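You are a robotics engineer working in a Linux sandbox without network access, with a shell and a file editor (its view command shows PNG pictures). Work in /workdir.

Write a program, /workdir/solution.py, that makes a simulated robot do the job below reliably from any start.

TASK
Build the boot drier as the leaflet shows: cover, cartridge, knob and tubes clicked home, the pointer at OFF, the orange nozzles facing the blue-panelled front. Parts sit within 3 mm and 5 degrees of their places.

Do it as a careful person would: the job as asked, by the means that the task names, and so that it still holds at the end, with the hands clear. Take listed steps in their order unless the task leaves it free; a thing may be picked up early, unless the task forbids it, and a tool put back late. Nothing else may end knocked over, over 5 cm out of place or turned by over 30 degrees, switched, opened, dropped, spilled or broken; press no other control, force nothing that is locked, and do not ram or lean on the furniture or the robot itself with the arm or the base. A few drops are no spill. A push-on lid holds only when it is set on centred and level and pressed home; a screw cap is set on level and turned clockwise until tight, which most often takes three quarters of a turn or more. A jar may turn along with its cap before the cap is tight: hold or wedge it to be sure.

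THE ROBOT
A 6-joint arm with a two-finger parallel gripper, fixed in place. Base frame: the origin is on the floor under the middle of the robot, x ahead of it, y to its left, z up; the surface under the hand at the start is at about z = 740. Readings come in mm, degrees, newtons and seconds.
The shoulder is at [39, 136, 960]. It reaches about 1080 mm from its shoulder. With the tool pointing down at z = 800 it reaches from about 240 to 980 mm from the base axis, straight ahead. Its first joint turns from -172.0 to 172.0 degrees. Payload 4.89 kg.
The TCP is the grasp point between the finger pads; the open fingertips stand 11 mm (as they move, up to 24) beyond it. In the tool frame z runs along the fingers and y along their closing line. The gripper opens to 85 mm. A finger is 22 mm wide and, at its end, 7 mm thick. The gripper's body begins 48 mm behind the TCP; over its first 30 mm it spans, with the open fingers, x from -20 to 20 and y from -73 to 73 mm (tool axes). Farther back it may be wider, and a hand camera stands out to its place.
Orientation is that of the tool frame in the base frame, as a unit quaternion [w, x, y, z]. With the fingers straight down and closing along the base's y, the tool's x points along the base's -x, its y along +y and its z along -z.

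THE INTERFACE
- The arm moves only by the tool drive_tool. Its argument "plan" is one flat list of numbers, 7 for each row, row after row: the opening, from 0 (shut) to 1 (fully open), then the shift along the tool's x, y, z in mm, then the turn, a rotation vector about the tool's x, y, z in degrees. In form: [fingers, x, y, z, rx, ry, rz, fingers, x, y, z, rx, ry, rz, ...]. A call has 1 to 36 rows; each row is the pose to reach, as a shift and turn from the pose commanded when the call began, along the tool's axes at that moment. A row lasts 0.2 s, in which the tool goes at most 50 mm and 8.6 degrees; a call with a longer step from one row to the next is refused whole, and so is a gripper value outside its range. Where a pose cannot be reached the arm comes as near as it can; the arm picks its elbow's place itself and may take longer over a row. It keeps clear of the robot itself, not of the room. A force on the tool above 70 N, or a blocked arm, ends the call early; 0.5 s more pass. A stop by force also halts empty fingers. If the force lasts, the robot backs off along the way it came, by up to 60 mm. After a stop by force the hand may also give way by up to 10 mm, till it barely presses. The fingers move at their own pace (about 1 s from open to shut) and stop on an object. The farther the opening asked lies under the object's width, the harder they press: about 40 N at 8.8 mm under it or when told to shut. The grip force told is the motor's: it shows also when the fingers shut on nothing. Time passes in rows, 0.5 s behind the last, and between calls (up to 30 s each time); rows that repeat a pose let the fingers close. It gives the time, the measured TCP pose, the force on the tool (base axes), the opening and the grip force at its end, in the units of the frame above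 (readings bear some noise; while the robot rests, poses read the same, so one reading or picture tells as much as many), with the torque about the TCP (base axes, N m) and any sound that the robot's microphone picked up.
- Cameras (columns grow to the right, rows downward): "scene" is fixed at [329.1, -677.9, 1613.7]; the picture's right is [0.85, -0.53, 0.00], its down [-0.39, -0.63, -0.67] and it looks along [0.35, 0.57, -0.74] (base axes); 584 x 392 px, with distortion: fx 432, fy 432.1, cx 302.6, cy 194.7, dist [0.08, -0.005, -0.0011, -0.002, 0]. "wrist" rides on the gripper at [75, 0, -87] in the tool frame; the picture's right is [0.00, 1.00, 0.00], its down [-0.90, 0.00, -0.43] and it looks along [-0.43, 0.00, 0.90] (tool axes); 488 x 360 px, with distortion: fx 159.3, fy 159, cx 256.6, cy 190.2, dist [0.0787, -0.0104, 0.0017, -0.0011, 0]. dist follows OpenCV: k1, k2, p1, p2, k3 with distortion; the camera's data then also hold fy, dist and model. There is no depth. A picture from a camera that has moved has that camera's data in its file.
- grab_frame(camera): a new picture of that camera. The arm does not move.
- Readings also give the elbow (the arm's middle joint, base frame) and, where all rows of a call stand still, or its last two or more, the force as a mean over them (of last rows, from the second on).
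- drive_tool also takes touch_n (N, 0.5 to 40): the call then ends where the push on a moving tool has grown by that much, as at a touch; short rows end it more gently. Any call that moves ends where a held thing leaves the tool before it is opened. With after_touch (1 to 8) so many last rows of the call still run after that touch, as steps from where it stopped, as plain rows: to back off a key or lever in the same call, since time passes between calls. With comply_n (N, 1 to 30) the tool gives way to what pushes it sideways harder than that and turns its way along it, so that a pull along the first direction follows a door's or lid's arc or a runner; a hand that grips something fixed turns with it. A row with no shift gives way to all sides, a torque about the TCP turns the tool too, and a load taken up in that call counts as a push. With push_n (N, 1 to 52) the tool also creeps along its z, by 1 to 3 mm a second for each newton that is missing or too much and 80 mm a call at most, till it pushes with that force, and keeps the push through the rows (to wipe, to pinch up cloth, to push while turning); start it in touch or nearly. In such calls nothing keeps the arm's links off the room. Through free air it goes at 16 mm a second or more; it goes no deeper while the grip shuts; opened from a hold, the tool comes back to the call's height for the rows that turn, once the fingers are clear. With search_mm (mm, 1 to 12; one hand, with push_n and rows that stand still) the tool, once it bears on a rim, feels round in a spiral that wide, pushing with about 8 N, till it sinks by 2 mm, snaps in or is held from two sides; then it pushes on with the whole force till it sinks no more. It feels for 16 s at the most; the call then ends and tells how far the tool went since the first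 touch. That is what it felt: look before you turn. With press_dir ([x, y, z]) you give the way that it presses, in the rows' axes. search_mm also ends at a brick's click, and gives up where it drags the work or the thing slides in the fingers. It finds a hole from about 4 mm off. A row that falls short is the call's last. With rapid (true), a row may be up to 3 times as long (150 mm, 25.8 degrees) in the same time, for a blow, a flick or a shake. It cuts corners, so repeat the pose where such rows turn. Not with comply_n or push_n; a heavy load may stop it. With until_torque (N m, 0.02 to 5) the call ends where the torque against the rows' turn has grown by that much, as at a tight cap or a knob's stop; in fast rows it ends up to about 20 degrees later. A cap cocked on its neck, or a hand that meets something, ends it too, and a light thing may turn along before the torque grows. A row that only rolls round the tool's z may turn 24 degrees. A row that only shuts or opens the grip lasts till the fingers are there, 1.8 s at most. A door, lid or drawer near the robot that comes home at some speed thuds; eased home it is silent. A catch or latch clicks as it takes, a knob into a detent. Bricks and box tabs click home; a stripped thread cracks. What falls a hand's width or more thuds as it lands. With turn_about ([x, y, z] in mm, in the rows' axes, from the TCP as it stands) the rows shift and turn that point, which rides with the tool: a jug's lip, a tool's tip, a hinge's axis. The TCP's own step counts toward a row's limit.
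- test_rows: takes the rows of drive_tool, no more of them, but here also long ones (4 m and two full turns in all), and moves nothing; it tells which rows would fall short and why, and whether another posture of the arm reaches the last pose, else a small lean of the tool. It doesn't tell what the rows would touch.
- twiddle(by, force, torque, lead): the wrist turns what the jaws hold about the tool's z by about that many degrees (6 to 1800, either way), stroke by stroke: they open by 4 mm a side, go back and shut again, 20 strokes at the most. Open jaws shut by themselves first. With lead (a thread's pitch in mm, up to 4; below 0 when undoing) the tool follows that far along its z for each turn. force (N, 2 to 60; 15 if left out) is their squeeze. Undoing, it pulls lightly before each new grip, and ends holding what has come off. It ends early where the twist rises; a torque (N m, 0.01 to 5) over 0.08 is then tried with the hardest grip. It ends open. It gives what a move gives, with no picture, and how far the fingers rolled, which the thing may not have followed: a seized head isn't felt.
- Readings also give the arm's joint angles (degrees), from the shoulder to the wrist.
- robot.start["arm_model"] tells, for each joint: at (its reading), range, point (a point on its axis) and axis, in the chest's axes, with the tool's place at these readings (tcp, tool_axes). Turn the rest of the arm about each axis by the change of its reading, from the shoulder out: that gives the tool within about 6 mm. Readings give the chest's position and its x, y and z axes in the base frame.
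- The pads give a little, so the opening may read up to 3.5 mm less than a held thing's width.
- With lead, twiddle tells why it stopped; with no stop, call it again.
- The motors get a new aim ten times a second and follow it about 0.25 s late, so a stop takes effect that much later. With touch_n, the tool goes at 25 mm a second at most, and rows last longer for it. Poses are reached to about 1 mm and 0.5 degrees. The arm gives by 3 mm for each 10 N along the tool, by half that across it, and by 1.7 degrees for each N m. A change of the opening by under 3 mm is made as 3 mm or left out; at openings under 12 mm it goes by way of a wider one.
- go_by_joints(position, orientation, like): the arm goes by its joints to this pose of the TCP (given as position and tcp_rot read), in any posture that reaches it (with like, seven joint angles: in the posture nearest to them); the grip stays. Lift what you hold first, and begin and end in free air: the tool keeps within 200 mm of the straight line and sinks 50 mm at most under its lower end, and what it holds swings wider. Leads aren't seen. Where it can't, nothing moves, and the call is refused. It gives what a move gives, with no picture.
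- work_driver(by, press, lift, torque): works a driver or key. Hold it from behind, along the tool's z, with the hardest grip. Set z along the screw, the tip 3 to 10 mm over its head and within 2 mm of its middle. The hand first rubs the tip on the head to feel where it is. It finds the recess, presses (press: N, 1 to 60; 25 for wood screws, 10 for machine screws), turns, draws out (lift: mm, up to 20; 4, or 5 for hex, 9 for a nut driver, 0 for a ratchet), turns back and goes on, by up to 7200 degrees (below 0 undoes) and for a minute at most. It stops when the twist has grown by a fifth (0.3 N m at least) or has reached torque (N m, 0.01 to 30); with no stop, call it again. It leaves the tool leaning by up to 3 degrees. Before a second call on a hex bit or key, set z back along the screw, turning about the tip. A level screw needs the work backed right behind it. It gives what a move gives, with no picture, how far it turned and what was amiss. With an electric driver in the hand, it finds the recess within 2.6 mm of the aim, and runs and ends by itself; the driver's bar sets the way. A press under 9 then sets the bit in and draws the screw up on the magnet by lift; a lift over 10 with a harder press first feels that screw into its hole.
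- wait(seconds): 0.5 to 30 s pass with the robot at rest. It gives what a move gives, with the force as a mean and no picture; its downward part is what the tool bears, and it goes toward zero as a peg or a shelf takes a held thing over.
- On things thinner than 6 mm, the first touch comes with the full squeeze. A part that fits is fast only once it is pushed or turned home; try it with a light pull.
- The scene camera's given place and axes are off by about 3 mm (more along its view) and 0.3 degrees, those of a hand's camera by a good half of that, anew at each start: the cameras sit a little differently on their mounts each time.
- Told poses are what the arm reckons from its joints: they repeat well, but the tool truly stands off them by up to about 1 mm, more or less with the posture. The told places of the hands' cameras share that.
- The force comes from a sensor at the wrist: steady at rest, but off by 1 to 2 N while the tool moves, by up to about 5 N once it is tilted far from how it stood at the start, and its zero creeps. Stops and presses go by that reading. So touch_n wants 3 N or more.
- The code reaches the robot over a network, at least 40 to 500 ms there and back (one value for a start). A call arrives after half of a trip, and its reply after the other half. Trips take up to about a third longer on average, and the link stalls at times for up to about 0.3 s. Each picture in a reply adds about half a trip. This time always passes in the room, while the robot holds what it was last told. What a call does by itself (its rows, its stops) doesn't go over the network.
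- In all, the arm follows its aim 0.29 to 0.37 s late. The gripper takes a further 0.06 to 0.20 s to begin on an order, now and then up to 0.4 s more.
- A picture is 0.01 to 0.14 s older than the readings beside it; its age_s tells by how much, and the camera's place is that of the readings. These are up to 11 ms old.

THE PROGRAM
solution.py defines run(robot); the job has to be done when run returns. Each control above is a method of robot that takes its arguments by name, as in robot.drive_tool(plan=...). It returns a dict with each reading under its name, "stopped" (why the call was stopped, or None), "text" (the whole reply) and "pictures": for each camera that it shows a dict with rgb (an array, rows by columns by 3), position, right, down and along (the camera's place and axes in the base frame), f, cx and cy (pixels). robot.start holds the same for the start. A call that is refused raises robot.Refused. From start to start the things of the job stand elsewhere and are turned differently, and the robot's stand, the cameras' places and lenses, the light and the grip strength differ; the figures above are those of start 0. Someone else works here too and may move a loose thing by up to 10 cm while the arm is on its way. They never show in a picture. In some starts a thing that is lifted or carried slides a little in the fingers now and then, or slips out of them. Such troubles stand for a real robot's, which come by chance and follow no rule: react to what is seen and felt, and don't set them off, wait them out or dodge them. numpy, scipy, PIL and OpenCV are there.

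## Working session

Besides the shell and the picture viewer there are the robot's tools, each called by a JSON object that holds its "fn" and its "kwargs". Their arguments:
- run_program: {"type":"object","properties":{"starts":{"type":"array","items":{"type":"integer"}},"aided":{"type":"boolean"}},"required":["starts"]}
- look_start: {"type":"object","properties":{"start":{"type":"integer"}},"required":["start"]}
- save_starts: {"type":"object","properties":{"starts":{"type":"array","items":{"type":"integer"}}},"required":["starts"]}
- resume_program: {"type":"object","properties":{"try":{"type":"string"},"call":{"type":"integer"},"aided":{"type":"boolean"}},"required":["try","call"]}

Start 0 reads:
time: 0.0
position: [465.6, 198.9, 1095.4]
tcp_rot: [0.0, -0.002, 1.0, -0.001]
wrist_force: [0.0, 0.0, 0.0]
wrist_torque: [0.0, 0.0, 0.0]
width: 85.1
gripper_force: 0.0
joint angles: [8.9, -7.8, 0.0, 104.2, 96.4, 90.1, 8.7]
elbow: [1.9, -1.9, 1381.1]
chest position: [0.0, 0.0, 960.2]
chest axes: [[1.0, 0.0, 0.0], [0.0, 1.0, 0.0], [0.0, 0.0, 1.0]]
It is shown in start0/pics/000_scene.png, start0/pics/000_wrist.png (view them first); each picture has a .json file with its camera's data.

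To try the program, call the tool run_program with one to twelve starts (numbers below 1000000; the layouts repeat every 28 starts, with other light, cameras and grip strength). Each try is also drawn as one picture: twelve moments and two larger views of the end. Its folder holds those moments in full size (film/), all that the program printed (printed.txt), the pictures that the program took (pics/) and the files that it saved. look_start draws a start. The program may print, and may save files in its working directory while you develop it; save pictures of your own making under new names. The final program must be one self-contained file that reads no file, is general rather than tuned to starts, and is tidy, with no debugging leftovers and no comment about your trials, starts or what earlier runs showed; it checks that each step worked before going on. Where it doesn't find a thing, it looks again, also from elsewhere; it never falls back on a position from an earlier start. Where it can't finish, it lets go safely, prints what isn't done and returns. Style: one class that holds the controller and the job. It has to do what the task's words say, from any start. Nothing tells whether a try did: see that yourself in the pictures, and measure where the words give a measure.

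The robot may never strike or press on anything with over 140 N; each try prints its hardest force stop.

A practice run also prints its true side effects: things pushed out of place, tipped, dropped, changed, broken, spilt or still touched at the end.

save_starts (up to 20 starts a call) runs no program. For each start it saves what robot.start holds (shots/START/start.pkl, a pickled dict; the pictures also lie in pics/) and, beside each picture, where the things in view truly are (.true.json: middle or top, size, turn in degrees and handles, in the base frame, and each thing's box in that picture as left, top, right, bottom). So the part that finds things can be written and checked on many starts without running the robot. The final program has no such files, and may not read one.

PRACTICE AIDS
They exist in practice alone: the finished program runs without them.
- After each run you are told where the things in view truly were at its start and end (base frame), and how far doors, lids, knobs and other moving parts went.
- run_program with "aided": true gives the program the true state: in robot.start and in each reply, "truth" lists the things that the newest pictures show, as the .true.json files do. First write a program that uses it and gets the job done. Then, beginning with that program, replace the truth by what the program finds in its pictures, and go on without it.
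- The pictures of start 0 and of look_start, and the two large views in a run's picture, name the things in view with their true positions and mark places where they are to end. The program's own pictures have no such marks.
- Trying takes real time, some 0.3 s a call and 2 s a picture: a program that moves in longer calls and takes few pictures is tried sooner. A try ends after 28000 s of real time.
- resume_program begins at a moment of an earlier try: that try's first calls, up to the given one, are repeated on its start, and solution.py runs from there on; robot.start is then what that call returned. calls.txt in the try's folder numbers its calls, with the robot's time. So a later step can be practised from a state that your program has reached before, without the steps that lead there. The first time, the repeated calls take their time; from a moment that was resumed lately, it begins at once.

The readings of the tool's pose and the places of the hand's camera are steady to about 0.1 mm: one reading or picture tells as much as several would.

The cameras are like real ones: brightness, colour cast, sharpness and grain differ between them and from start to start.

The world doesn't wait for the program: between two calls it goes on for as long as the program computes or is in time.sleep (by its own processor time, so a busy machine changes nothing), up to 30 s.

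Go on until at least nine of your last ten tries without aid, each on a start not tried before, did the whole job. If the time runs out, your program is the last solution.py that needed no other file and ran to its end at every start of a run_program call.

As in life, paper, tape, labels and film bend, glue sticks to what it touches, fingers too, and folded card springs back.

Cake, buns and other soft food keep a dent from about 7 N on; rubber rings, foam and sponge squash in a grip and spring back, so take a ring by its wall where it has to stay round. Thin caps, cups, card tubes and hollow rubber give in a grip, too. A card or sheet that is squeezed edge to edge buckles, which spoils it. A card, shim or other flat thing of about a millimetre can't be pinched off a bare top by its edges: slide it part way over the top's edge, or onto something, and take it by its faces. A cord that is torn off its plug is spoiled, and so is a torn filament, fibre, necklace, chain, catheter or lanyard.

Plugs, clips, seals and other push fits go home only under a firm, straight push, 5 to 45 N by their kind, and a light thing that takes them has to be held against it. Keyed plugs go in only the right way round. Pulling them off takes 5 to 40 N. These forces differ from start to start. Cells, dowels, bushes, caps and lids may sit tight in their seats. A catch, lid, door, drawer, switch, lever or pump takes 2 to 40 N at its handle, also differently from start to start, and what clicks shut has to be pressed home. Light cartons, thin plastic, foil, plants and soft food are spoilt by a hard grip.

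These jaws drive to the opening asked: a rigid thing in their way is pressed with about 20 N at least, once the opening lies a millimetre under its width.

```bash
cd /workdir && ls -laR . | head -50 && cat start0/pics/*.json && nproc && free -g && python3 -c "import cv2, numpy, scipy; print(cv2.__version__, numpy.__version__, scipy.__version__)"
```

```text
.:
total 16
drwxr-xr-x  4 agent agent 4096 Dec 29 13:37 .
drwxr-xr-x 22 root  root  4096 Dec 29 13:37 ..
drwxr-xr-x  2 agent agent 4096 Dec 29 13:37 pics
drwxr-xr-x  3 agent agent 4096 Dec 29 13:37 start0

./pics:
total 8
drwxr-xr-x 2 agent agent 4096 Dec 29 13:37 .
drwxr-xr-x 4 agent agent 4096 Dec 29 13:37 ..

./start0:
total 12
drwxr-xr-x 3 agent agent 4096 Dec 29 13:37 .
drwxr-xr-x 4 agent agent 4096 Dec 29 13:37 ..
drwxr-xr-x 2 agent agent 4096 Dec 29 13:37 pics

./start0/pics:
total 608
drwxr-xr-x 2 agent agent   4096 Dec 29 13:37 .
drwxr-xr-x 3 agent agent   4096 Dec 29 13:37 ..
-rw-r--r-- 1 agent agent    272 Jan  1  1970 000_scene.json
-rw-r--r-- 1 agent agent 371157 Jan  1  1970 000_scene.png
-rw-r--r-- 1 agent agent    273 Jan  1  1970 000_wrist.json
-rw-r--r-- 1 agent agent 230144 Jan  1  1970 000_wrist.png
{"position": [329.1, -677.9, 1613.7], "right": [0.8497, -0.5273, 0.0], "down": [-0.3922, -0.6319, -0.6685], "along": [0.3526, 0.568, -0.7437], "f": 432.0, "cx": 302.6, "cy": 194.7, "fy": 432.1, "dist": [0.08, -0.005, -0.0011, -0.002, 0], "model": "radial", "age_s": 0.112}{"position": [391.0, 197.8, 1182.8], "right": [-0.0033, 1.0, -0.0023], "down": [0.9024, 0.004, 0.4309], "along": [0.4309, -0.0005, -0.9024], "f": 159.3, "cx": 256.6, "cy": 190.2, "fy": 159.0, "dist": [0.0787, -0.0104, 0.0017, -0.0011, 0], "model": "radial", "age_s": 0.035}2
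               total        used        free      shared  buff/cache   available
Mem:               3           0           3           0           0           3
Swap:              0           0           0
4.12.0 2.3.5 1.16.1
```

View /workdir/start0/pics/000_scene.png

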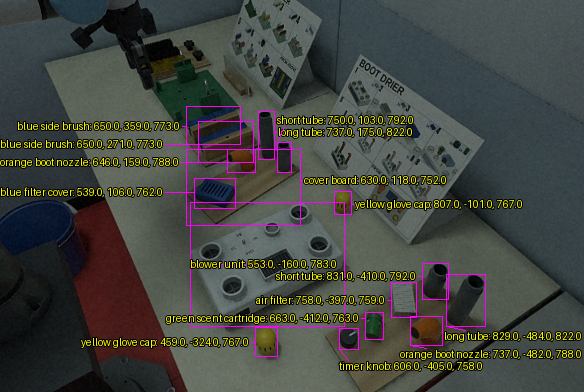

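View /workdir/start0/pics/000_wrist.png

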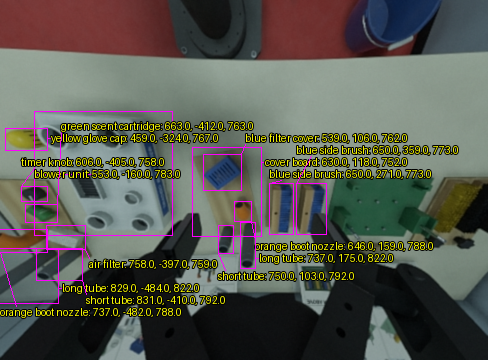

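{"fn": "save_starts", "kwargs": {"starts": [0,1,2,3,4,5,6,7,8,9,10,11,12,13]}}

```text
shots/0: start.pkl, pics/000_scene.true.json, pics/000_wrist.true.json
shots/1: start.pkl, pics/000_scene.true.json, pics/000_wrist.true.json
shots/2: start.pkl, pics/000_scene.true.json, pics/000_wrist.true.json
shots/3: start.pkl, pics/000_scene.true.json, pics/000_wrist.true.json
shots/4: start.pkl, pics/000_scene.true.json, pics/000_wrist.true.json
shots/5: start.pkl, pics/000_scene.true.json, pics/000_wrist.true.json
shots/6: start.pkl, pics/000_scene.true.json, pics/000_wrist.true.json
shots/7: start.pkl, pics/000_scene.true.json, pics/000_wrist.true.json
shots/8: start.pkl, pics/000_scene.true.json, pics/000_wrist.true.json
shots/9: start.pkl, pics/000_scene.true.json, pics/000_wrist.true.json
shots/10: start.pkl, pics/000_scene.true.json, pics/000_wrist.true.json
shots/11: start.pkl, pics/000_scene.true.json, pics/000_wrist.true.json
shots/12: start.pkl, pics/000_scene.true.json, pics/000_wrist.true.json
shots/13: start.pkl, pics/000_scene.true.json, pics/000_wrist.true.json
```

{"fn": "look_start", "kwargs": {"start": 1}}

```text
time: 0.0
position: [437.2, -20.6, 1011.4]
tcp_rot: [0.0, -0.001, 1.0, -0.001]
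wrist_force: [0.0, 0.0, 0.0]
wrist_torque: [0.0, 0.0, 0.0]
width: 85.3
gripper_force: 0.2
joint angles: [-23.9, -16.7, 0.0, 123.6, 106.9, 90.0, -24.0]
elbow: [-49.0, 56.2, 1367.2]
chest position: [-0.0, -0.1, 960.1]
chest axes: [[1.0, -0.0002, 0.0], [0.0002, 1.0, 0.0], [0.0, 0.0, 1.0]]
pictures: runs/002_start1/pics/000_scene.png, runs/002_start1/pics/000_wrist.png
```

```bash
cd /workdir && ls -R shots/0 runs && cat shots/0/pics/000_scene.true.json && echo && python3 -c "
import pickle
d=pickle.load(open('shots/0/start.pkl','rb'))
for k,v in d.items():
    if k=='pictures':
        for c,p in v.items(): print(c,{a:(b if a!='rgb' else b.shape) for a,b in p.items()})
    else: print(k,v)
"
```

```text
runs:
002_start1

runs/002_start1:
pics

runs/002_start1/pics:
000_scene.json
000_scene.png
000_wrist.json
000_wrist.png

shots/0:
pics
start.pkl

shots/0/pics:
000_scene.json
000_scene.png
000_scene.true.json
000_wrist.json
000_wrist.png
000_wrist.true.json
{"time_s": 0.0, "things": [{"name": "blower unit", "centre": [553.0, -160.0, 783.0], "size": [300.0, 187.0, 86.0], "yaw": 178.0, "tilt": 0, "foot_top_z": [740.0, 826.0], "box": [190, 202, 344, 326]}, {"name": "orange boot nozzle", "centre": [646.0, 159.0, 788.0], "size": [41.0, 76.0, 80.0], "yaw": -80.0, "tilt": 0, "foot_top_z": [748.0, 828.0], "box": [227, 149, 255, 172]}, {"name": "orange boot nozzle", "centre": [737.0, -482.0, 788.0], "size": [41.0, 76.0, 80.0], "yaw": -91.0, "tilt": 0, "foot_top_z": [748.0, 828.0], "box": [410, 316, 442, 345]}, {"name": "yellow glove cap", "centre": [807.0, -101.0, 767.0], "size": [41.0, 41.0, 55.0], "yaw": -11.0, "tilt": 0, "foot_top_z": [740.0, 795.0], "box": [334, 191, 351, 214]}, {"name": "yellow glove cap", "centre": [459.0, -324.0, 767.0], "size": [41.0, 41.0, 55.0], "yaw": -93.0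, "tilt": 0, "foot_top_z": [740.0, 795.0], "box": [255, 327, 277, 356]}, {"name": "air filter", "centre": [758.0, -397.0, 759.0], "size": [72.0, 44.0, 22.0], "yaw": 55.0, "tilt": 0, "foot_top_z": [748.0, 770.0], "box": [391, 282, 416, 317]}, {"name": "long tube", "centre": [737.0, 175.0, 822.0], "size": [38.0, 38.0, 148.0], "yaw": -80.0, "tilt": 0, "foot_top_z": [748.0, 896.0], "box": [258, 111, 274, 159]}, {"name": "long tube", "centre": [829.0, -484.0, 822.0], "size": [38.0, 38.0, 148.0], "yaw": -91.0, "tilt": 0, "foot_top_z": [748.0, 896.0], "box": [446, 274, 485, 326]}, {"name": "short tube", "centre": [750.0, 103.0, 792.0], "size": [38.0, 38.0, 88.0], "yaw": -80.0, "tilt": 0, "foot_top_z": [748.0, 836.0], "box": [277, 142, 291, 172]}, {"name": "short tube", "centre": [831.0, -410.0, 792.0], "size": [38.0, 38.0, 88.0], "yaw": -91.0, "tilt": 0, "foot_top_z": [748.0, 836.0], "box": [422, 263, 448, 299]}, {"name": "blue filter cover", "centre": [539.0, 106.0, 762.0], "size": [86.0, 58.0, 28.0], "yaw": -53.0, "tilt": 0, "foot_top_z": [748.0, 776.0], "box": [194, 178, 235, 208]}, {"name": "green scent cartridge", "centre": [663.0, -412.0, 763.0], "size": [32.0, 32.0, 46.0], "yaw": -136.0, "tilt": 87, "foot_top_z": [746.0, 781.0], "box": [365, 312, 383, 339]}, {"name": "timer knob", "centre": [606.0, -405.0, 758.0], "size": [36.0, 36.0, 20.0], "yaw": -91.0, "tilt": 0, "foot_top_z": [748.0, 768.0], "box": [339, 328, 358, 349]}, {"name": "blue side brush", "centre": [650.0, 271.0, 773.0], "size": [54.0, 150.0, 50.0], "yaw": -90.0, "tilt": 0, "foot_top_z": [748.0, 798.0], "box": [198, 121, 253, 162]}, {"name": "cover board", "centre": [630.0, 118.0, 752.0], "size": [140.0, 290.0, 24.0], "yaw": -80.0, "tilt": 0, "foot_top_z": [740.0, 764.0], "box": [186, 149, 300, 225]}, {"name":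 "blue side brush", "centre": [650.0, 359.0, 773.0], "size": [54.0, 150.0, 50.0], "yaw": -90.0, "tilt": 0, "foot_top_z": [748.0, 798.0], "box": [186, 106, 240, 144]}]}
stopped None
text time: 0.0
position: [465.6, 198.9, 1095.4]
tcp_rot: [0.0, -0.002, 1.0, -0.001]
wrist_force: [0.0, 0.0, 0.0]
wrist_torque: [0.0, 0.0, 0.0]
width: 85.1
gripper_force: 0.0
joint angles: [8.9, -7.8, 0.0, 104.2, 96.4, 90.1, 8.7]
elbow: [1.9, -1.9, 1381.1]
chest position: [0.0, 0.0, 960.2]
chest axes: [[1.0, 0.0, 0.0], [0.0, 1.0, 0.0], [0.0, 0.0, 1.0]]
time 0.0
position [465.6, 198.9, 1095.4]
tcp_rot [0.0, -0.002, 1.0, -0.001]
wrist_force [0.0, 0.0, 0.0]
wrist_torque [0.0, 0.0, 0.0]
width 85.1
gripper_force 0.0
joint angles [8.9, -7.8, 0.0, 104.2, 96.4, 90.1, 8.7]
elbow [1.9, -1.9, 1381.1]
chest position [0.0, 0.0, 960.2]
chest axes [[1.0, 0.0, 0.0], [0.0, 1.0, 0.0], [0.0, 0.0, 1.0]]
scene {'position': array([ 329.1, -677.9, 1613.7]), 'right': array([ 0.8497, -0.5273,  0.    ]), 'down': array([-0.3922, -0.6319, -0.6685]), 'along': array([ 0.3526,  0.568 , -0.7437]), 'f': 432.0, 'cx': 302.6, 'cy': 194.7, 'fy': 432.1, 'dist': array([ 0.08  , -0.005 , -0.0011, -0.002 ,  0.    ]), 'model': 'radial', 'age_s': 0.112, 'rgb': (392, 584, 3)}
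wrist {'position': array([ 391. ,  197.8, 1182.8]), 'right': array([-0.0033,  1.    , -0.0023]), 'down': array([0.9024, 0.004 , 0.4309]), 'along': array([ 4.309e-01, -5.000e-04, -9.024e-01]), 'f': 159.3, 'cx': 256.6, 'cy': 190.2, 'fy': 159.0, 'dist': array([ 0.0787, -0.0104,  0.0017, -0.0011,  0.    ]), 'model': 'radial', 'age_s': 0.035, 'rgb': (360, 488, 3)}
arm_model {'at': [8.94, -7.82, 0.0, 104.22, 96.41, 90.12, 8.75], 'range': [[-170.0, 170.0], [-95.0, 112.0], [0.0, 0.0], [2.0, 164.0], [-66.0, 273.0], [-170.0, 170.0], [-175.0, 175.0]], 'point': [[60.0, 0.0, 0.0], [38.6, 136.3, 0.0], [38.6, 136.3, 0.0], [1.8, -2.1, 421.0], [386.6, 58.5, 377.3], [366.9, 183.9, 377.3], [465.7, 199.3, 277.3]], 'axis': [[0.0, 0.0, 1.0], [-0.1554, 0.9879, 0.0], [0.0, 0.0, 0.0], [-0.1554, 0.9879, 0.0], [0.1554, -0.9879, 0.0], [-0.9879, -0.1554, -0.0001], [0.0004, -0.002, -1.0]], 'slides': [False, False, False, False, False, False, False], 'tcp': [465.7, 199.0, 135.3], 'tool_axes': [[-1.0, -0.0033, -0.0004], [-0.0033, 1.0, -0.002], [0.0004, -0.002, -1.0]]}
```

View /workdir/runs/002_start1/pics/000_scene.png

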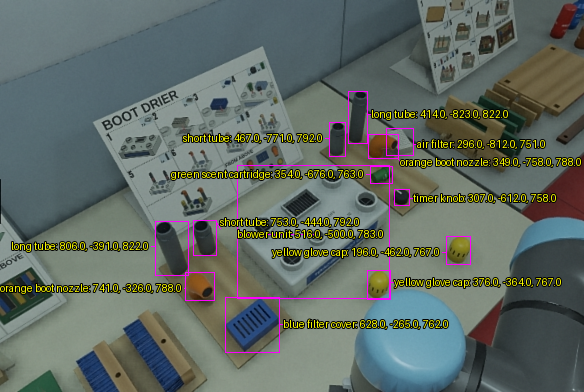

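{"fn": "save_starts", "kwargs": {"starts": [14,15,16,17,18,19,20,21,22,23,24,25,26,27]}}

```text
shots/14: start.pkl, pics/000_scene.true.json, pics/000_wrist.true.json
shots/15: start.pkl, pics/000_scene.true.json, pics/000_wrist.true.json
shots/16: start.pkl, pics/000_scene.true.json, pics/000_wrist.true.json
shots/17: start.pkl, pics/000_scene.true.json, pics/000_wrist.true.json
shots/18: start.pkl, pics/000_scene.true.json, pics/000_wrist.true.json
shots/19: start.pkl, pics/000_scene.true.json, pics/000_wrist.true.json
shots/20: start.pkl, pics/000_scene.true.json, pics/000_wrist.true.json
shots/21: start.pkl, pics/000_scene.true.json, pics/000_wrist.true.json
shots/22: start.pkl, pics/000_scene.true.json, pics/000_wrist.true.json
shots/23: start.pkl, pics/000_scene.true.json, pics/000_wrist.true.json
shots/24: start.pkl, pics/000_scene.true.json, pics/000_wrist.true.json
shots/25: start.pkl, pics/000_scene.true.json, pics/000_wrist.true.json
shots/26: start.pkl, pics/000_scene.true.json, pics/000_wrist.true.json
shots/27: start.pkl, pics/000_scene.true.json, pics/000_wrist.true.json
```

```bash
cd /workdir && mkdir -p tmp && cat > mont.py <<'E'
import sys, cv2, numpy as np
def mont(files, cols, out, scale=1.0, gain=None):
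    ims=[]
    for f in files:
        im=cv2.imread(f) if isinstance(f,str) else f
        if gain: 
            im=np.clip(im.astype(np.float32)*(200/np.percentile(im,97)),0,255).astype(np.uint8)
        if scale!=1: im=cv2.resize(im,None,fx=scale,fy=scale,interpolation=cv2.INTER_CUBIC)
        ims.append(im)
    h=max(i.shape[0] for i in ims); w=max(i.shape[1] for i in ims)
    rows=(len(ims)+cols-1)//cols
    M=np.zeros((rows*h,cols*w,3),np.uint8)
    for k,im in enumerate(ims):
        M[(k//cols)*h:(k//cols)*h+im.shape[0],(k%cols)*w:(k%cols)*w+im.shape[1]]=im
    cv2.imwrite(out,M)
E
python3 -c "
from mont import *
mont([f'shots/{i}/pics/000_scene.png' for i in range(0,9)],3,'tmp/m.png',gain=1)
mont([f'shots/{i}/pics/000_scene.png' for i in [1]],1,'tmp/m2.png',scale=3,gain=1)
"
```

```text
(no output)
```

View /workdir/tmp/m.png

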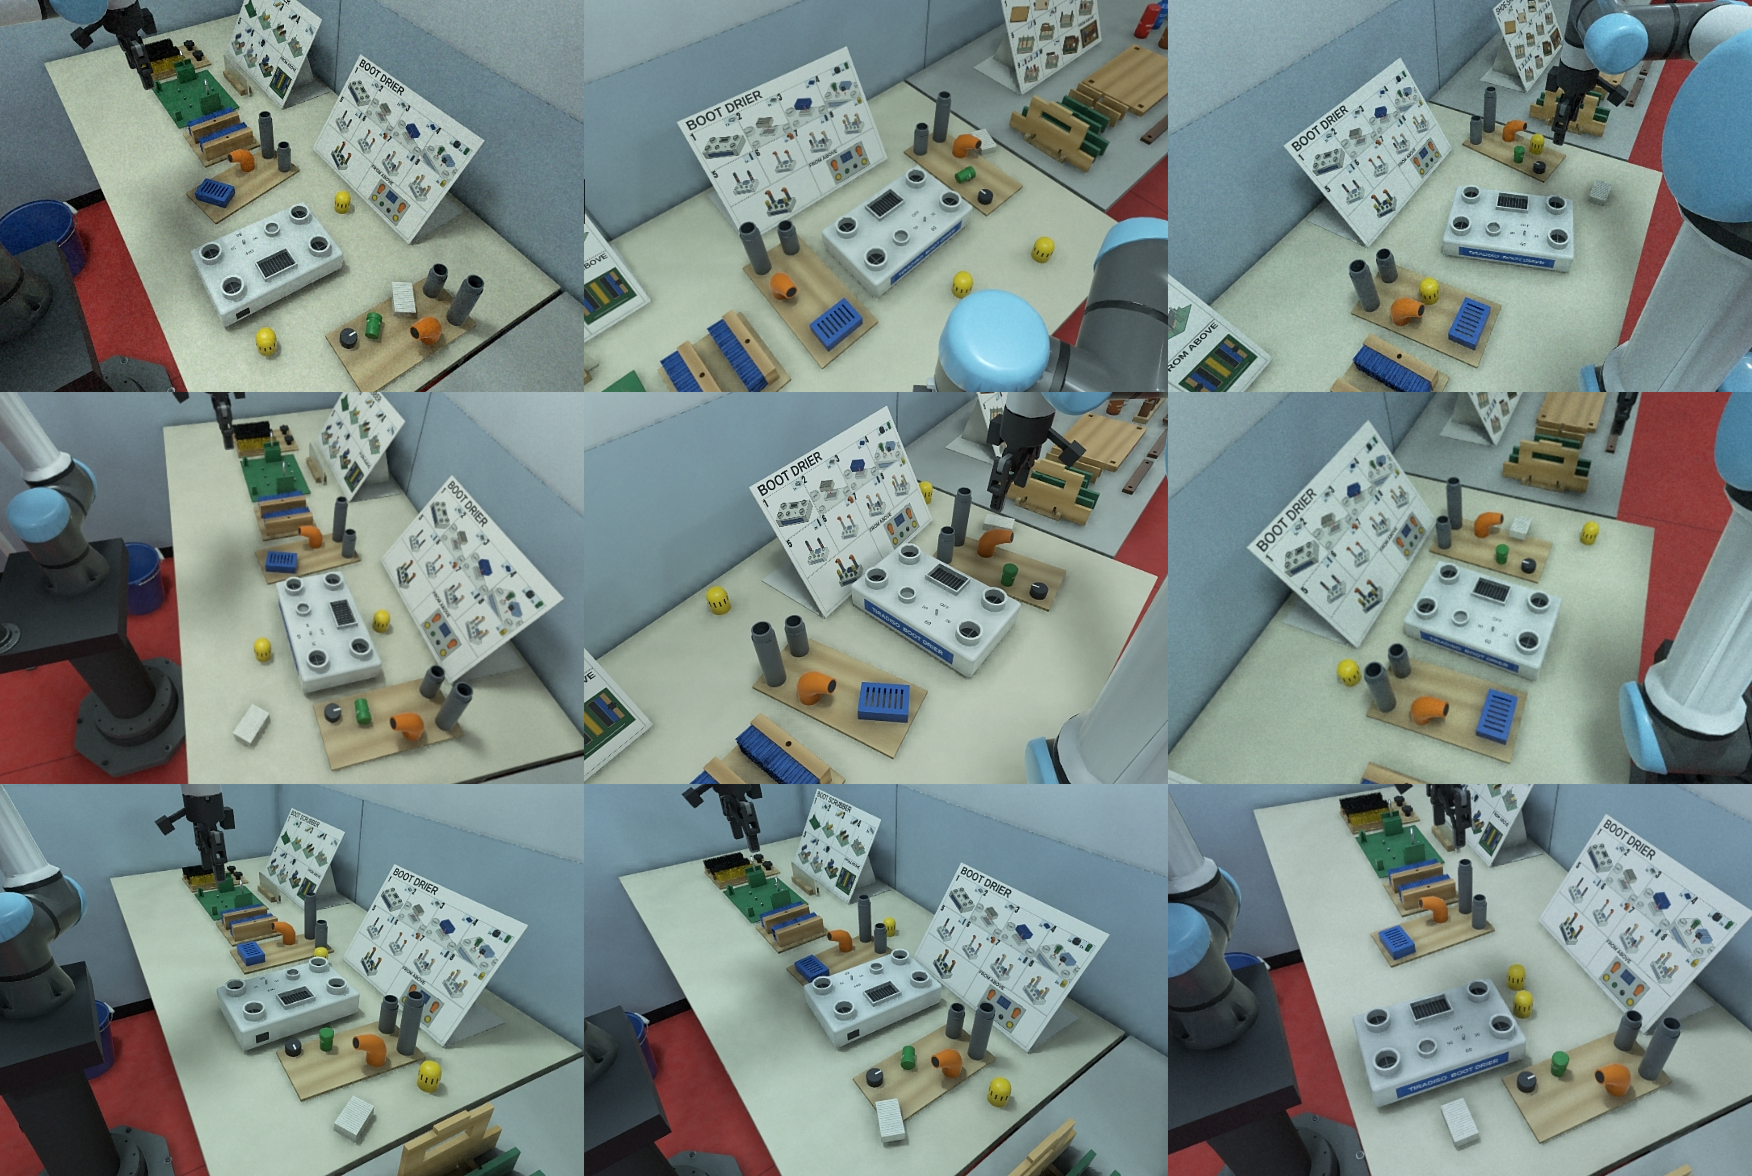

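View /workdir/tmp/m2.png

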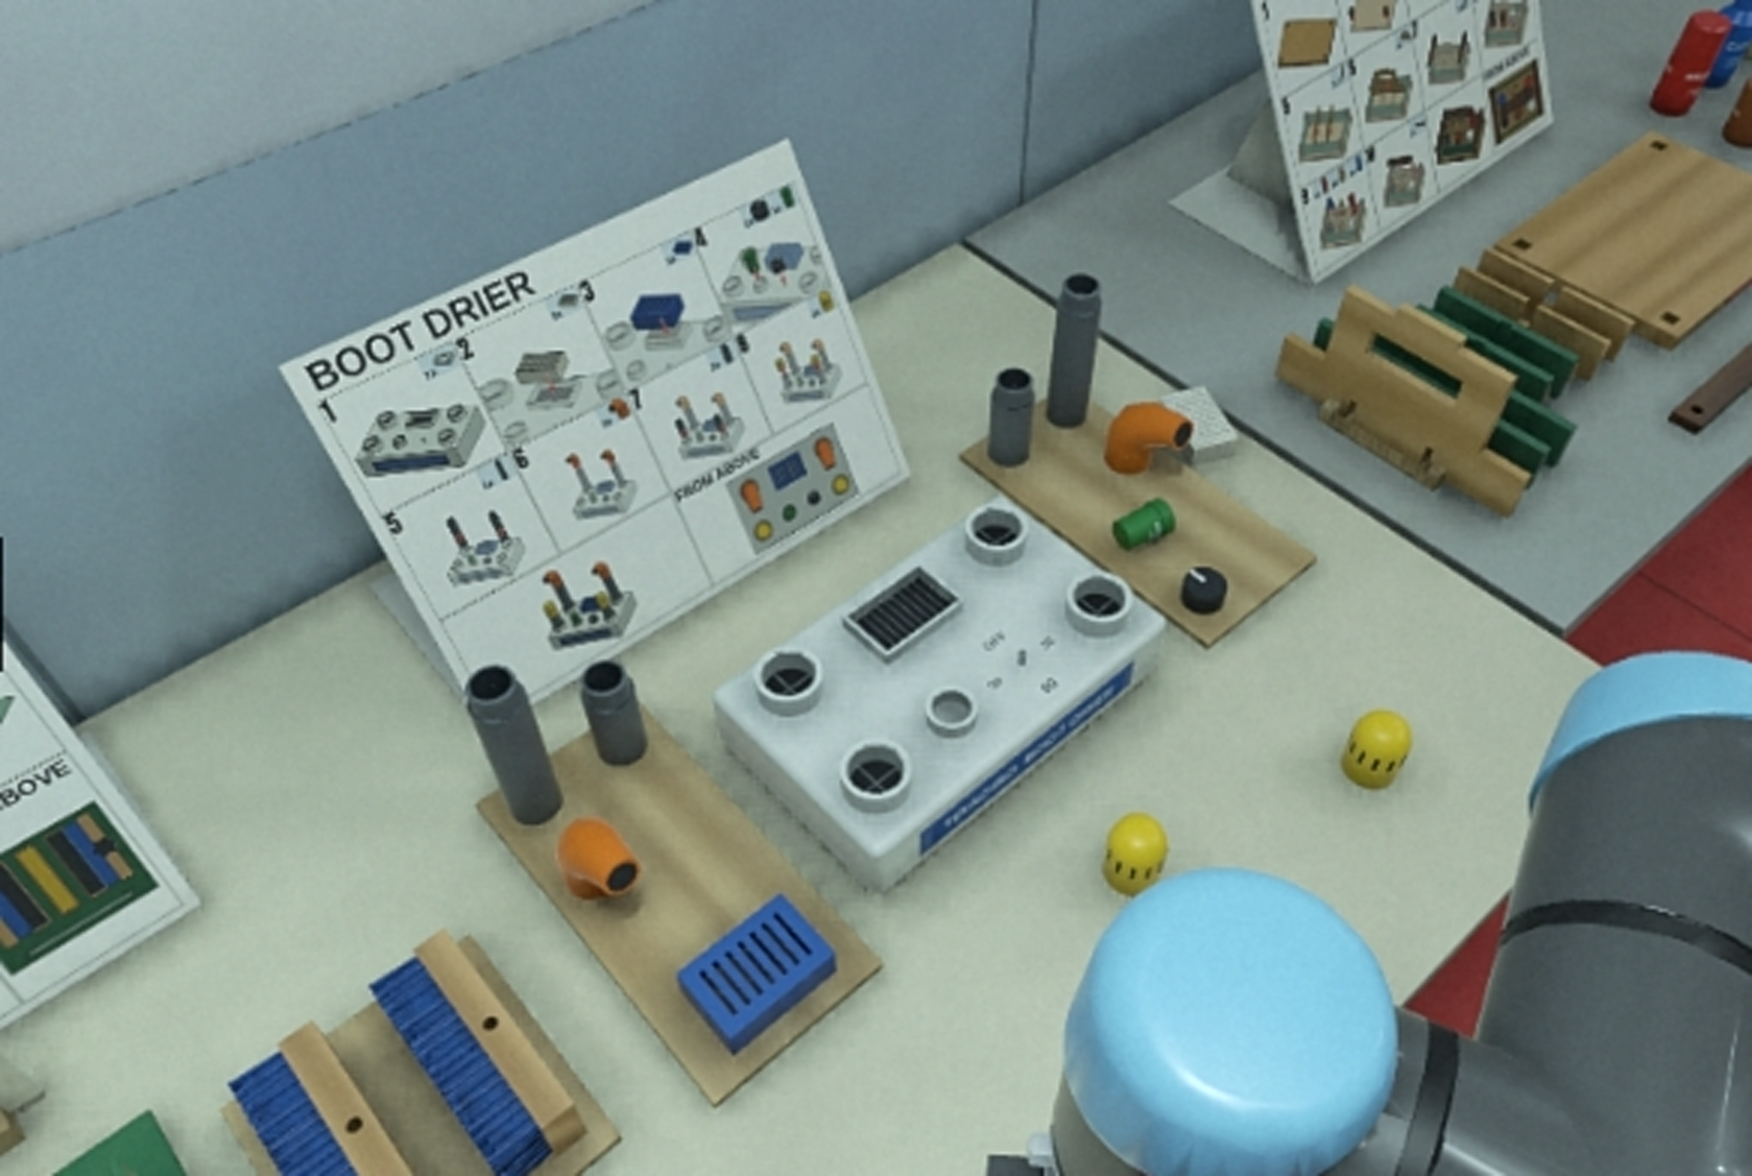

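```bash
cd /workdir && python3 -c "
from mont import *
mont([f'shots/{i}/pics/000_scene.png' for i in range(9,18)],3,'tmp/m.png',gain=1)
mont([f'shots/{i}/pics/000_scene.png' for i in range(18,28)],3,'tmp/m2.png',gain=1)
import json,pickle
for i in range(28):
    T={}
    for c in ['scene','wrist']:
        for t in json.load(open(f'shots/{i}/pics/000_{c}.true.json'))['things']:
            T[(t['name'],tuple(t['centre']))]=t
    d=pickle.load(open(f'shots/{i}/start.pkl','rb'))
    print(i,'tcp',d['position'],'sh',d['arm_model']['point'][0],d['chest position'],'cam',d['pictures']['scene']['position'],d['pictures']['scene']['f'],d['pictures']['wrist']['f'])
    s=''
    for k in sorted(T):
        t=T[k]
        n=t['name']
        if n in('blower unit','air filter','green scent cartridge','timer knob','blue filter cover','yellow glove cap','long tube','short tube','orange boot nozzle'):
            s+=f\"{n.split()[-1][:4] if 'tube' not in n else n[0]+'T'}({t['centre'][0]:.0f},{t['centre'][1]:.0f},{t['centre'][2]:.0f};{t['yaw']:.0f}{'/%d'%t['tilt'] if t['tilt'] else ''}) \"
    print('   ',s)
"
```

```text
0 tcp [465.6, 198.9, 1095.4] sh [60.0, 0.0, 0.0] [0.0, 0.0, 960.2] cam [ 329.1 -677.9 1613.7] 432.0 159.3
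    filt(758,-397,759;55) unit(553,-160,783;178) cove(539,106,762;-53) cart(663,-412,763;-136/87) lT(737,175,822;-80) lT(829,-484,822;-91) nozz(646,159,788;-80) nozz(737,-482,788;-91) sT(750,103,792;-80) sT(831,-410,792;-91) knob(606,-405,758;-91) cap(459,-324,767;-93) cap(807,-101,767;-11) 
1 tcp [437.2, -20.6, 1011.4] sh [60.0, 0.0, 0.0] [-0.0, -0.1, 960.1] cam [ 512.2  127.1 1628.1] 466.1 159.3
    filt(296,-812,751;111) unit(516,-500,783;-134) cove(628,-265,762;-135) cart(354,-676,763;33/87) lT(414,-823,822;-135) lT(806,-391,822;-135) nozz(349,-758,788;-135) nozz(741,-326,788;-135) sT(467,-771,792;-135) sT(753,-444,792;-135) knob(307,-612,758;-135) cap(196,-462,767;72) cap(376,-364,767;-41) 
2 tcp [433.7, -394.9, 1022.2] sh [60.0, 0.0, 0.0] [0.1, -0.1, 960.0] cam [ 303.8  302.4 1532.7] 393.0 159.3
    filt(329,-525,751;91) unit(496,-286,783;-162) cove(471,-25,762;-86) cart(579,-549,771;-98) lT(683,28,822;-86) lT(721,-645,822;-98) nozz(591,21,788;-86) nozz(630,-632,788;-98) sT(688,-46,792;-86) sT(732,-572,792;-98) knob(510,-539,758;-98) cap(549,-618,775;-87) cap(580,-45,775;37) 
3 tcp [495.6, 57.4, 1109.6] sh [60.0, 0.0, 0.0] [0.1, 0.0, 960.0] cam [ 437.1 -865.4 1596.3] 404.8 159.3
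    filt(428,-494,751;-134) unit(644,-303,783;-90) cove(592,-44,762;160) cart(662,-530,763;79/87) lT(788,26,822;-85) lT(825,-589,822;-90) nozz(696,19,788;-85) nozz(733,-589,788;-90) sT(794,-47,792;-85) sT(825,-515,792;-90) knob(600,-515,758;-90) cap(484,-325,767;-166) cap(791,-316,767;-43) 
4 tcp [471.0, -301.6, 1017.1] sh [60.0, 0.0, 0.0] [0.1, -0.1, 960.0] cam [ 236.3  372.7 1479. ] 454.2 159.3
    filt(562,-546,751;17) unit(538,-196,783;177) cove(487,43,762;-148) cart(451,-370,771;-83) lT(614,-425,822;-83) lT(681,118,822;-81) nozz(522,-436,788;-83) nozz(590,103,788;-81) sT(605,-351,792;-83) sT(693,45,792;-81) knob(382,-378,758;-83) cap(781,-533,767;-21) cap(909,60,767;-114) 
5 tcp [363.4, -521.8, 1072.3] sh [60.0, 0.0, 0.0] [0.0, -0.1, 959.9] cam [ 391.3  334.3 1566.1] 425.0 159.3
    filt(526,-474,757;90/10) unit(532,-165,783;177) cove(442,35,762;-89) cart(545,-355,771;-93) lT(657,74,822;-89) lT(696,-436,822;-93) nozz(564,73,788;-89) nozz(604,-432,788;-93) sT(657,0,792;-89) sT(699,-362,792;-93) knob(475,-352,758;-93) cap(351,-502,767;15) cap(752,43,767;36) 
6 tcp [472.1, -109.4, 1072.2] sh [60.0, 0.0, 0.0] [0.0, -0.0, 959.8] cam [ 252.8 -962.6 1374.7] 404.4 159.3
    filt(550,-587,751;30) unit(580,-242,783;-180) cove(586,32,762;-91) cart(595,-404,771;-94) lT(745,-488,822;-94) lT(802,63,822;-91) nozz(653,-482,788;-94) nozz(709,65,788;-91) sT(750,-414,792;-94) sT(800,-11,792;-91) knob(527,-381,758;172) cap(728,-579,767;90) cap(756,-89,767;-170) 
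7 tcp [530.4, 131.4, 1103.8] sh [60.0, 0.0, 0.0] [-0.1, 0.2, 960.0] cam [ 250.1 -775.6 1450. ] 390.2 159.3
    filt(495,-458,759;64) unit(664,-165,783;174) cove(593,30,762;-87) cart(614,-368,763;49/87) lT(750,-442,822;-91) lT(806,78,822;-87) nozz(658,-440,788;-91) nozz(714,73,788;-87) sT(752,-368,792;-91) sT(810,4,792;-87) knob(527,-363,758;-91) cap(707,-543,767;49) cap(893,70,767;-166) 
8 tcp [555.2, -12.3, 1095.7] sh [60.0, 0.0, 0.0] [-0.0, -0.1, 960.0] cam [ 250.7 -756.2 1512.7] 461.7 159.3
    filt(405,-381,751;-93) unit(437,-210,783;-4) cove(458,114,762;-83) cart(620,-365,771;-90) lT(674,178,822;-86) lT(775,-439,822;-90) nozz(582,172,788;-86) nozz(683,-439,788;-90) sT(679,104,792;-86) sT(775,-365,792;-90) knob(550,-365,758;-90) cap(638,-198,767;67) cap(665,-118,767;41) 
9 tcp [381.5, -263.1, 1102.5] sh [60.0, 0.0, 0.0] [0.0, -0.1, 960.2] cam [   60.8 -1229.3  1601.3] 523.1 159.3
    filt(348,-418,751;-119) unit(575,-318,783;-175) cove(506,-121,762;116) cart(566,-542,763;49/87) lT(703,-80,822;-92) lT(728,-636,822;-92) nozz(610,-77,788;-92) nozz(636,-633,788;-92) sT(700,-154,792;-92) sT(731,-562,792;-92) knob(506,-555,758;-92) cap(410,-647,767;-64) cap(796,-58,767;-108) 
10 tcp [204.7, -450.7, 1099.2] sh [60.0, 0.0, 0.0] [0.0, -0.0, 960.2] cam [ 153.6 -743.7 1602.9] 322.8 159.3
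    filt(299,-555,751;128) unit(460,-235,783;-1) cove(499,45,762;-91) cart(573,-514,771;-86) lT(714,79,822;-91) lT(732,-577,822;-86) nozz(622,80,788;-91) nozz(640,-583,788;-86) sT(713,5,792;-91) sT(727,-503,792;-86) knob(517,-497,758;87) cap(724,-239,767;78) cap(904,26,767;154) 
11 tcp [551.1, 102.0, 1007.3] sh [60.0, 0.0, 0.0] [-0.1, -0.1, 960.0] cam [   -9.  -1113.2  1733.8] 523.1 159.3
    filt(292,-391,751;-120) unit(500,-247,783;92) cove(482,28,762;-92) cart(583,-464,763;-95/87) lT(697,59,822;-92) lT(733,-552,822;-89) nozz(605,62,788;-92) nozz(641,-554,788;-89) sT(695,-15,792;-92) sT(731,-478,792;-89) knob(506,-483,758;-89) cap(658,-280,767;-51) cap(857,-592,767;-115) 
12 tcp [476.9, -346.0, 1066.0] sh [60.0, 0.0, 0.0] [0.0, 0.1, 959.9] cam [-188.3 -552.6 1720.6] 377.8 159.3
    filt(160,-725,751;-113) unit(470,-477,783;-127) cove(642,-290,762;-90) cart(339,-654,763;-128/87) lT(414,-823,822;-135) lT(843,-398,822;-132) nozz(349,-758,788;-135) nozz(775,-337,788;-132) sT(467,-771,792;-135) sT(794,-453,792;-132) knob(308,-612,758;-135) cap(326,-857,767;36) cap(421,-202,767;148) 
13 tcp [239.3, -368.2, 1044.4] sh [60.0, 0.0, 0.0] [-0.0, 0.1, 959.9] cam [ 204.6 -722.6 1570.6] 395.9 159.3
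    filt(402,-338,751;58) unit(570,-261,783;-89) cove(438,31,762;-37) cart(501,-498,771;-88) lT(659,-566,822;-88) lT(671,45,822;-93) nozz(567,-570,788;-88) nozz(579,50,788;-93) sT(656,-492,792;-88) sT(667,-29,792;-93) knob(431,-501,758;-88) cap(718,-253,767;-49) cap(730,-424,767;3) 
14 tcp [525.9, 125.4, 1094.4] sh [60.0, 0.0, 0.0] [-0.0, 0.1, 960.0] cam [ 226.8 -820.4 1660.7] 394.6 159.3
    filt(627,-688,751;147) unit(453,-277,783;-17) cove(453,4,762;-42) cart(504,-519,771;-92) lT(656,-598,822;-92) lT(656,20,822;-91) nozz(563,21,788;-91) nozz(564,-595,788;-92) sT(655,-54,792;-91) sT(659,-524,792;-92) knob(434,-516,758;-92) cap(691,-168,767;166) cap(801,-549,767;44) 
15 tcp [560.3, 26.7, 1101.1] sh [60.0, 0.0, 0.0] [0.1, 0.2, 959.9] cam [ 362.1 -885.7 1427.5] 432.2 159.3
    filt(802,-450,751;-89) unit(607,-144,783;-87) cove(463,135,762;-88) cart(552,-407,771;-93) lT(677,180,822;-88) lT(703,-489,822;-93) nozz(585,177,788;-88) nozz(610,-484,788;-93) sT(680,106,792;-88) sT(707,-415,792;-93) knob(482,-403,758;-93) cap(351,-131,767;128) cap(779,165,767;169) 
16 tcp [555.6, -74.4, 1087.5] sh [60.0, 0.0, 0.0] [-0.2, 0.1, 960.1] cam [ 160.8  419.  1371.2] 523.1 159.3
    filt(563,-639,751;-155) unit(576,-205,783;6) cove(510,2,762;-90) cart(555,-431,763;-14/87) lT(711,-465,822;-71) lT(725,39,822;-90) nozz(623,-495,788;-71) nozz(633,39,788;-90) sT(686,-395,792;-71) sT(725,-35,792;-90) knob(495,-466,758;127) cap(752,139,767;163) cap(839,-551,767;-36) 
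17 tcp [480.2, -77.3, 1023.1] sh [60.0, 0.0, 0.0] [-0.1, 0.0, 959.7] cam [ 276.2 -669.1 1653.5] 355.6 159.3
    filt(544,-488,759;122) unit(566,-250,783;-90) cove(515,-28,762;-130) cart(457,-496,771;-87) lT(615,-562,822;-87) lT(718,35,822;-87) nozz(523,-567,788;-87) nozz(625,31,788;-87) sT(612,-488,792;-87) sT(721,-38,792;-87) knob(387,-499,758;-87) cap(713,-304,767;151) cap(731,146,767;160) 
18 tcp [478.6, -85.3, 1047.5] sh [60.0, 0.0, 0.0] [0.0, -0.2, 960.1] cam [ 311.1 -760.1 1537.9] 350.0 159.3
    filt(400,-234,751;140) unit(566,-250,783;-90) cove(478,-9,762;58) cart(570,-465,771;-90) lT(677,35,822;-91) lT(725,-539,822;-90) nozz(585,37,788;-91) nozz(633,-539,788;-90) sT(676,-39,792;-91) sT(725,-465,792;-90) knob(509,-484,758;166) cap(380,-510,767;143) cap(703,-264,767;103) 
19 tcp [442.3, -109.9, 1079.3] sh [60.0, 0.0, 0.0] [-0.2, -0.1, 960.3] cam [ 227.5  546.7 1552.2] 433.6 159.3
    filt(808,-88,751;-100) unit(599,47,783;-97) cove(595,334,762;-94) cart(658,-190,763;8/87) lT(789,-294,822;-98) lT(812,357,822;-94) nozz(697,-282,788;-98) nozz(720,363,788;-94) sT(798,-221,792;-98) sT(807,283,792;-94) knob(575,-191,758;-98) cap(784,100,767;46) cap(913,-245,767;118) 
20 tcp [531.0, -257.4, 1049.7] sh [60.0, 0.0, 0.0] [-0.1, 0.0, 959.9] cam [ 251.9 -989.4 1559.7] 511.0 159.3
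    filt(866,-612,751;66) unit(716,-290,783;-93) cove(487,-33,762;-93) cart(578,-507,763;-86/87) lT(704,-6,822;-93) lT(715,-587,822;-94) nozz(611,-1,788;-93) nozz(622,-581,788;-94) sT(700,-80,792;-93) sT(719,-513,792;-94) knob(495,-499,758;-94) cap(459,-359,767;-25) cap(665,-485,775;-104) 
21 tcp [320.4, -324.9, 1061.9] sh [60.0, 0.0, 0.0] [-0.0, -0.0, 959.9] cam [ 368.9  429.4 1459.7] 376.3 159.3
    filt(426,-359,751;71) unit(581,-191,783;-95) cove(472,82,762;-94) cart(586,-456,763;-115/87) lT(689,105,822;-94) lT(730,-529,822;-88) nozz(597,111,788;-94) nozz(638,-532,788;-88) sT(684,31,792;-94) sT(728,-455,792;-88) knob(503,-462,758;-88) cap(733,-61,767;85) cap(737,-166,767;-97) 
22 tcp [288.9, 427.2, 1052.7] sh [60.0, 0.0, 0.0] [-0.1, 0.1, 960.1] cam [-217.8  789.  1422.1] 432.4 159.3
    filt(623,144,751;14) unit(526,525,783;-41) cove(254,667,762;175) cart(651,347,763;172/87) lT(372,836,822;-44) lT(823,414,822;-45) nozz(307,770,788;-44) nozz(758,349,788;-45) sT(425,784,792;-44) sT(771,467,792;-45) knob(612,308,758;-45) cap(260,515,767;31) cap(618,640,767;123) 
23 tcp [552.6, -9.1, 1013.5] sh [60.0, 0.0, 0.0] [-0.0, 0.0, 959.9] cam [  97.  -981.8 1370. ] 386.7 159.3
    filt(423,-689,756;43/7) unit(473,-346,783;-87) cove(431,-95,762;-91) cart(539,-579,771;-83) lT(647,-62,822;-91) lT(701,-634,822;-83) nozz(554,-60,788;-91) nozz(609,-645,788;-83) sT(645,-136,792;-91) sT(692,-561,792;-83) knob(450,-584,758;-137) cap(591,-553,775;12) cap(660,-414,767;-137) 
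24 tcp [429.0, -350.9, 1029.8] sh [60.0, 0.0, 0.0] [-0.0, -0.1, 959.9] cam [ 286.5  351.1 1511.3] 379.8 159.3
    filt(368,-484,751;-10) unit(566,-250,783;-90) cove(420,28,762;77) cart(564,-480,763;138/87) lT(654,45,822;-94) lT(725,-539,822;-90) nozz(562,50,788;-94) nozz(633,-539,788;-90) sT(649,-29,792;-94) sT(725,-465,792;-90) knob(500,-465,758;-90) cap(705,-131,767;-146) cap(743,-599,767;-175) 
25 tcp [415.8, -425.6, 1089.1] sh [60.0, 0.0, 0.0] [-0.0, 0.0, 959.9] cam [ 305.1  465.9 1578.5] 445.5 159.3
    filt(419,-459,759;-159) unit(526,-107,783;176) cove(483,71,762;42) cart(527,-389,771;-98) lT(669,-485,822;-98) lT(708,130,822;-89) nozz(578,-471,788;-98) nozz(616,129,788;-89) sT(680,-412,792;-98) sT(709,56,792;-89) knob(441,-381,758;116) cap(740,-43,767;11) cap(745,243,767;-94) 
26 tcp [396.8, -471.6, 1077.8] sh [60.0, 0.0, 0.0] [-0.1, 0.0, 959.9] cam [ 249.9  208.6 1678.7] 424.5 159.3
    filt(597,-447,758;35/13) unit(557,-208,783;7) cove(439,28,762;-88) cart(528,-494,771;-82) lT(652,71,822;-88) lT(692,-546,822;-82) nozz(560,68,788;-88) nozz(601,-558,788;-82) sT(655,-3,792;-88) sT(682,-472,792;-82) knob(451,-495,758;50) cap(347,-245,767;180) cap(786,143,767;118) 
27 tcp [550.1, 239.8, 1019.0] sh [60.0, 0.0, 0.0] [0.1, -0.0, 960.0] cam [ 361.8 -917.2 1406.7] 372.6 159.3
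    filt(501,-537,751;145) unit(491,-155,783;-2) cove(520,54,762;147) cart(471,-350,771;-85) lT(632,-410,822;-85) lT(728,79,822;-98) nozz(540,-418,788;-85) nozz(637,92,788;-98) sT(626,-336,792;-85) sT(717,5,792;-98) knob(404,-343,758;-4) cap(711,-470,767;-175) cap(724,-259,767;-153) 
```

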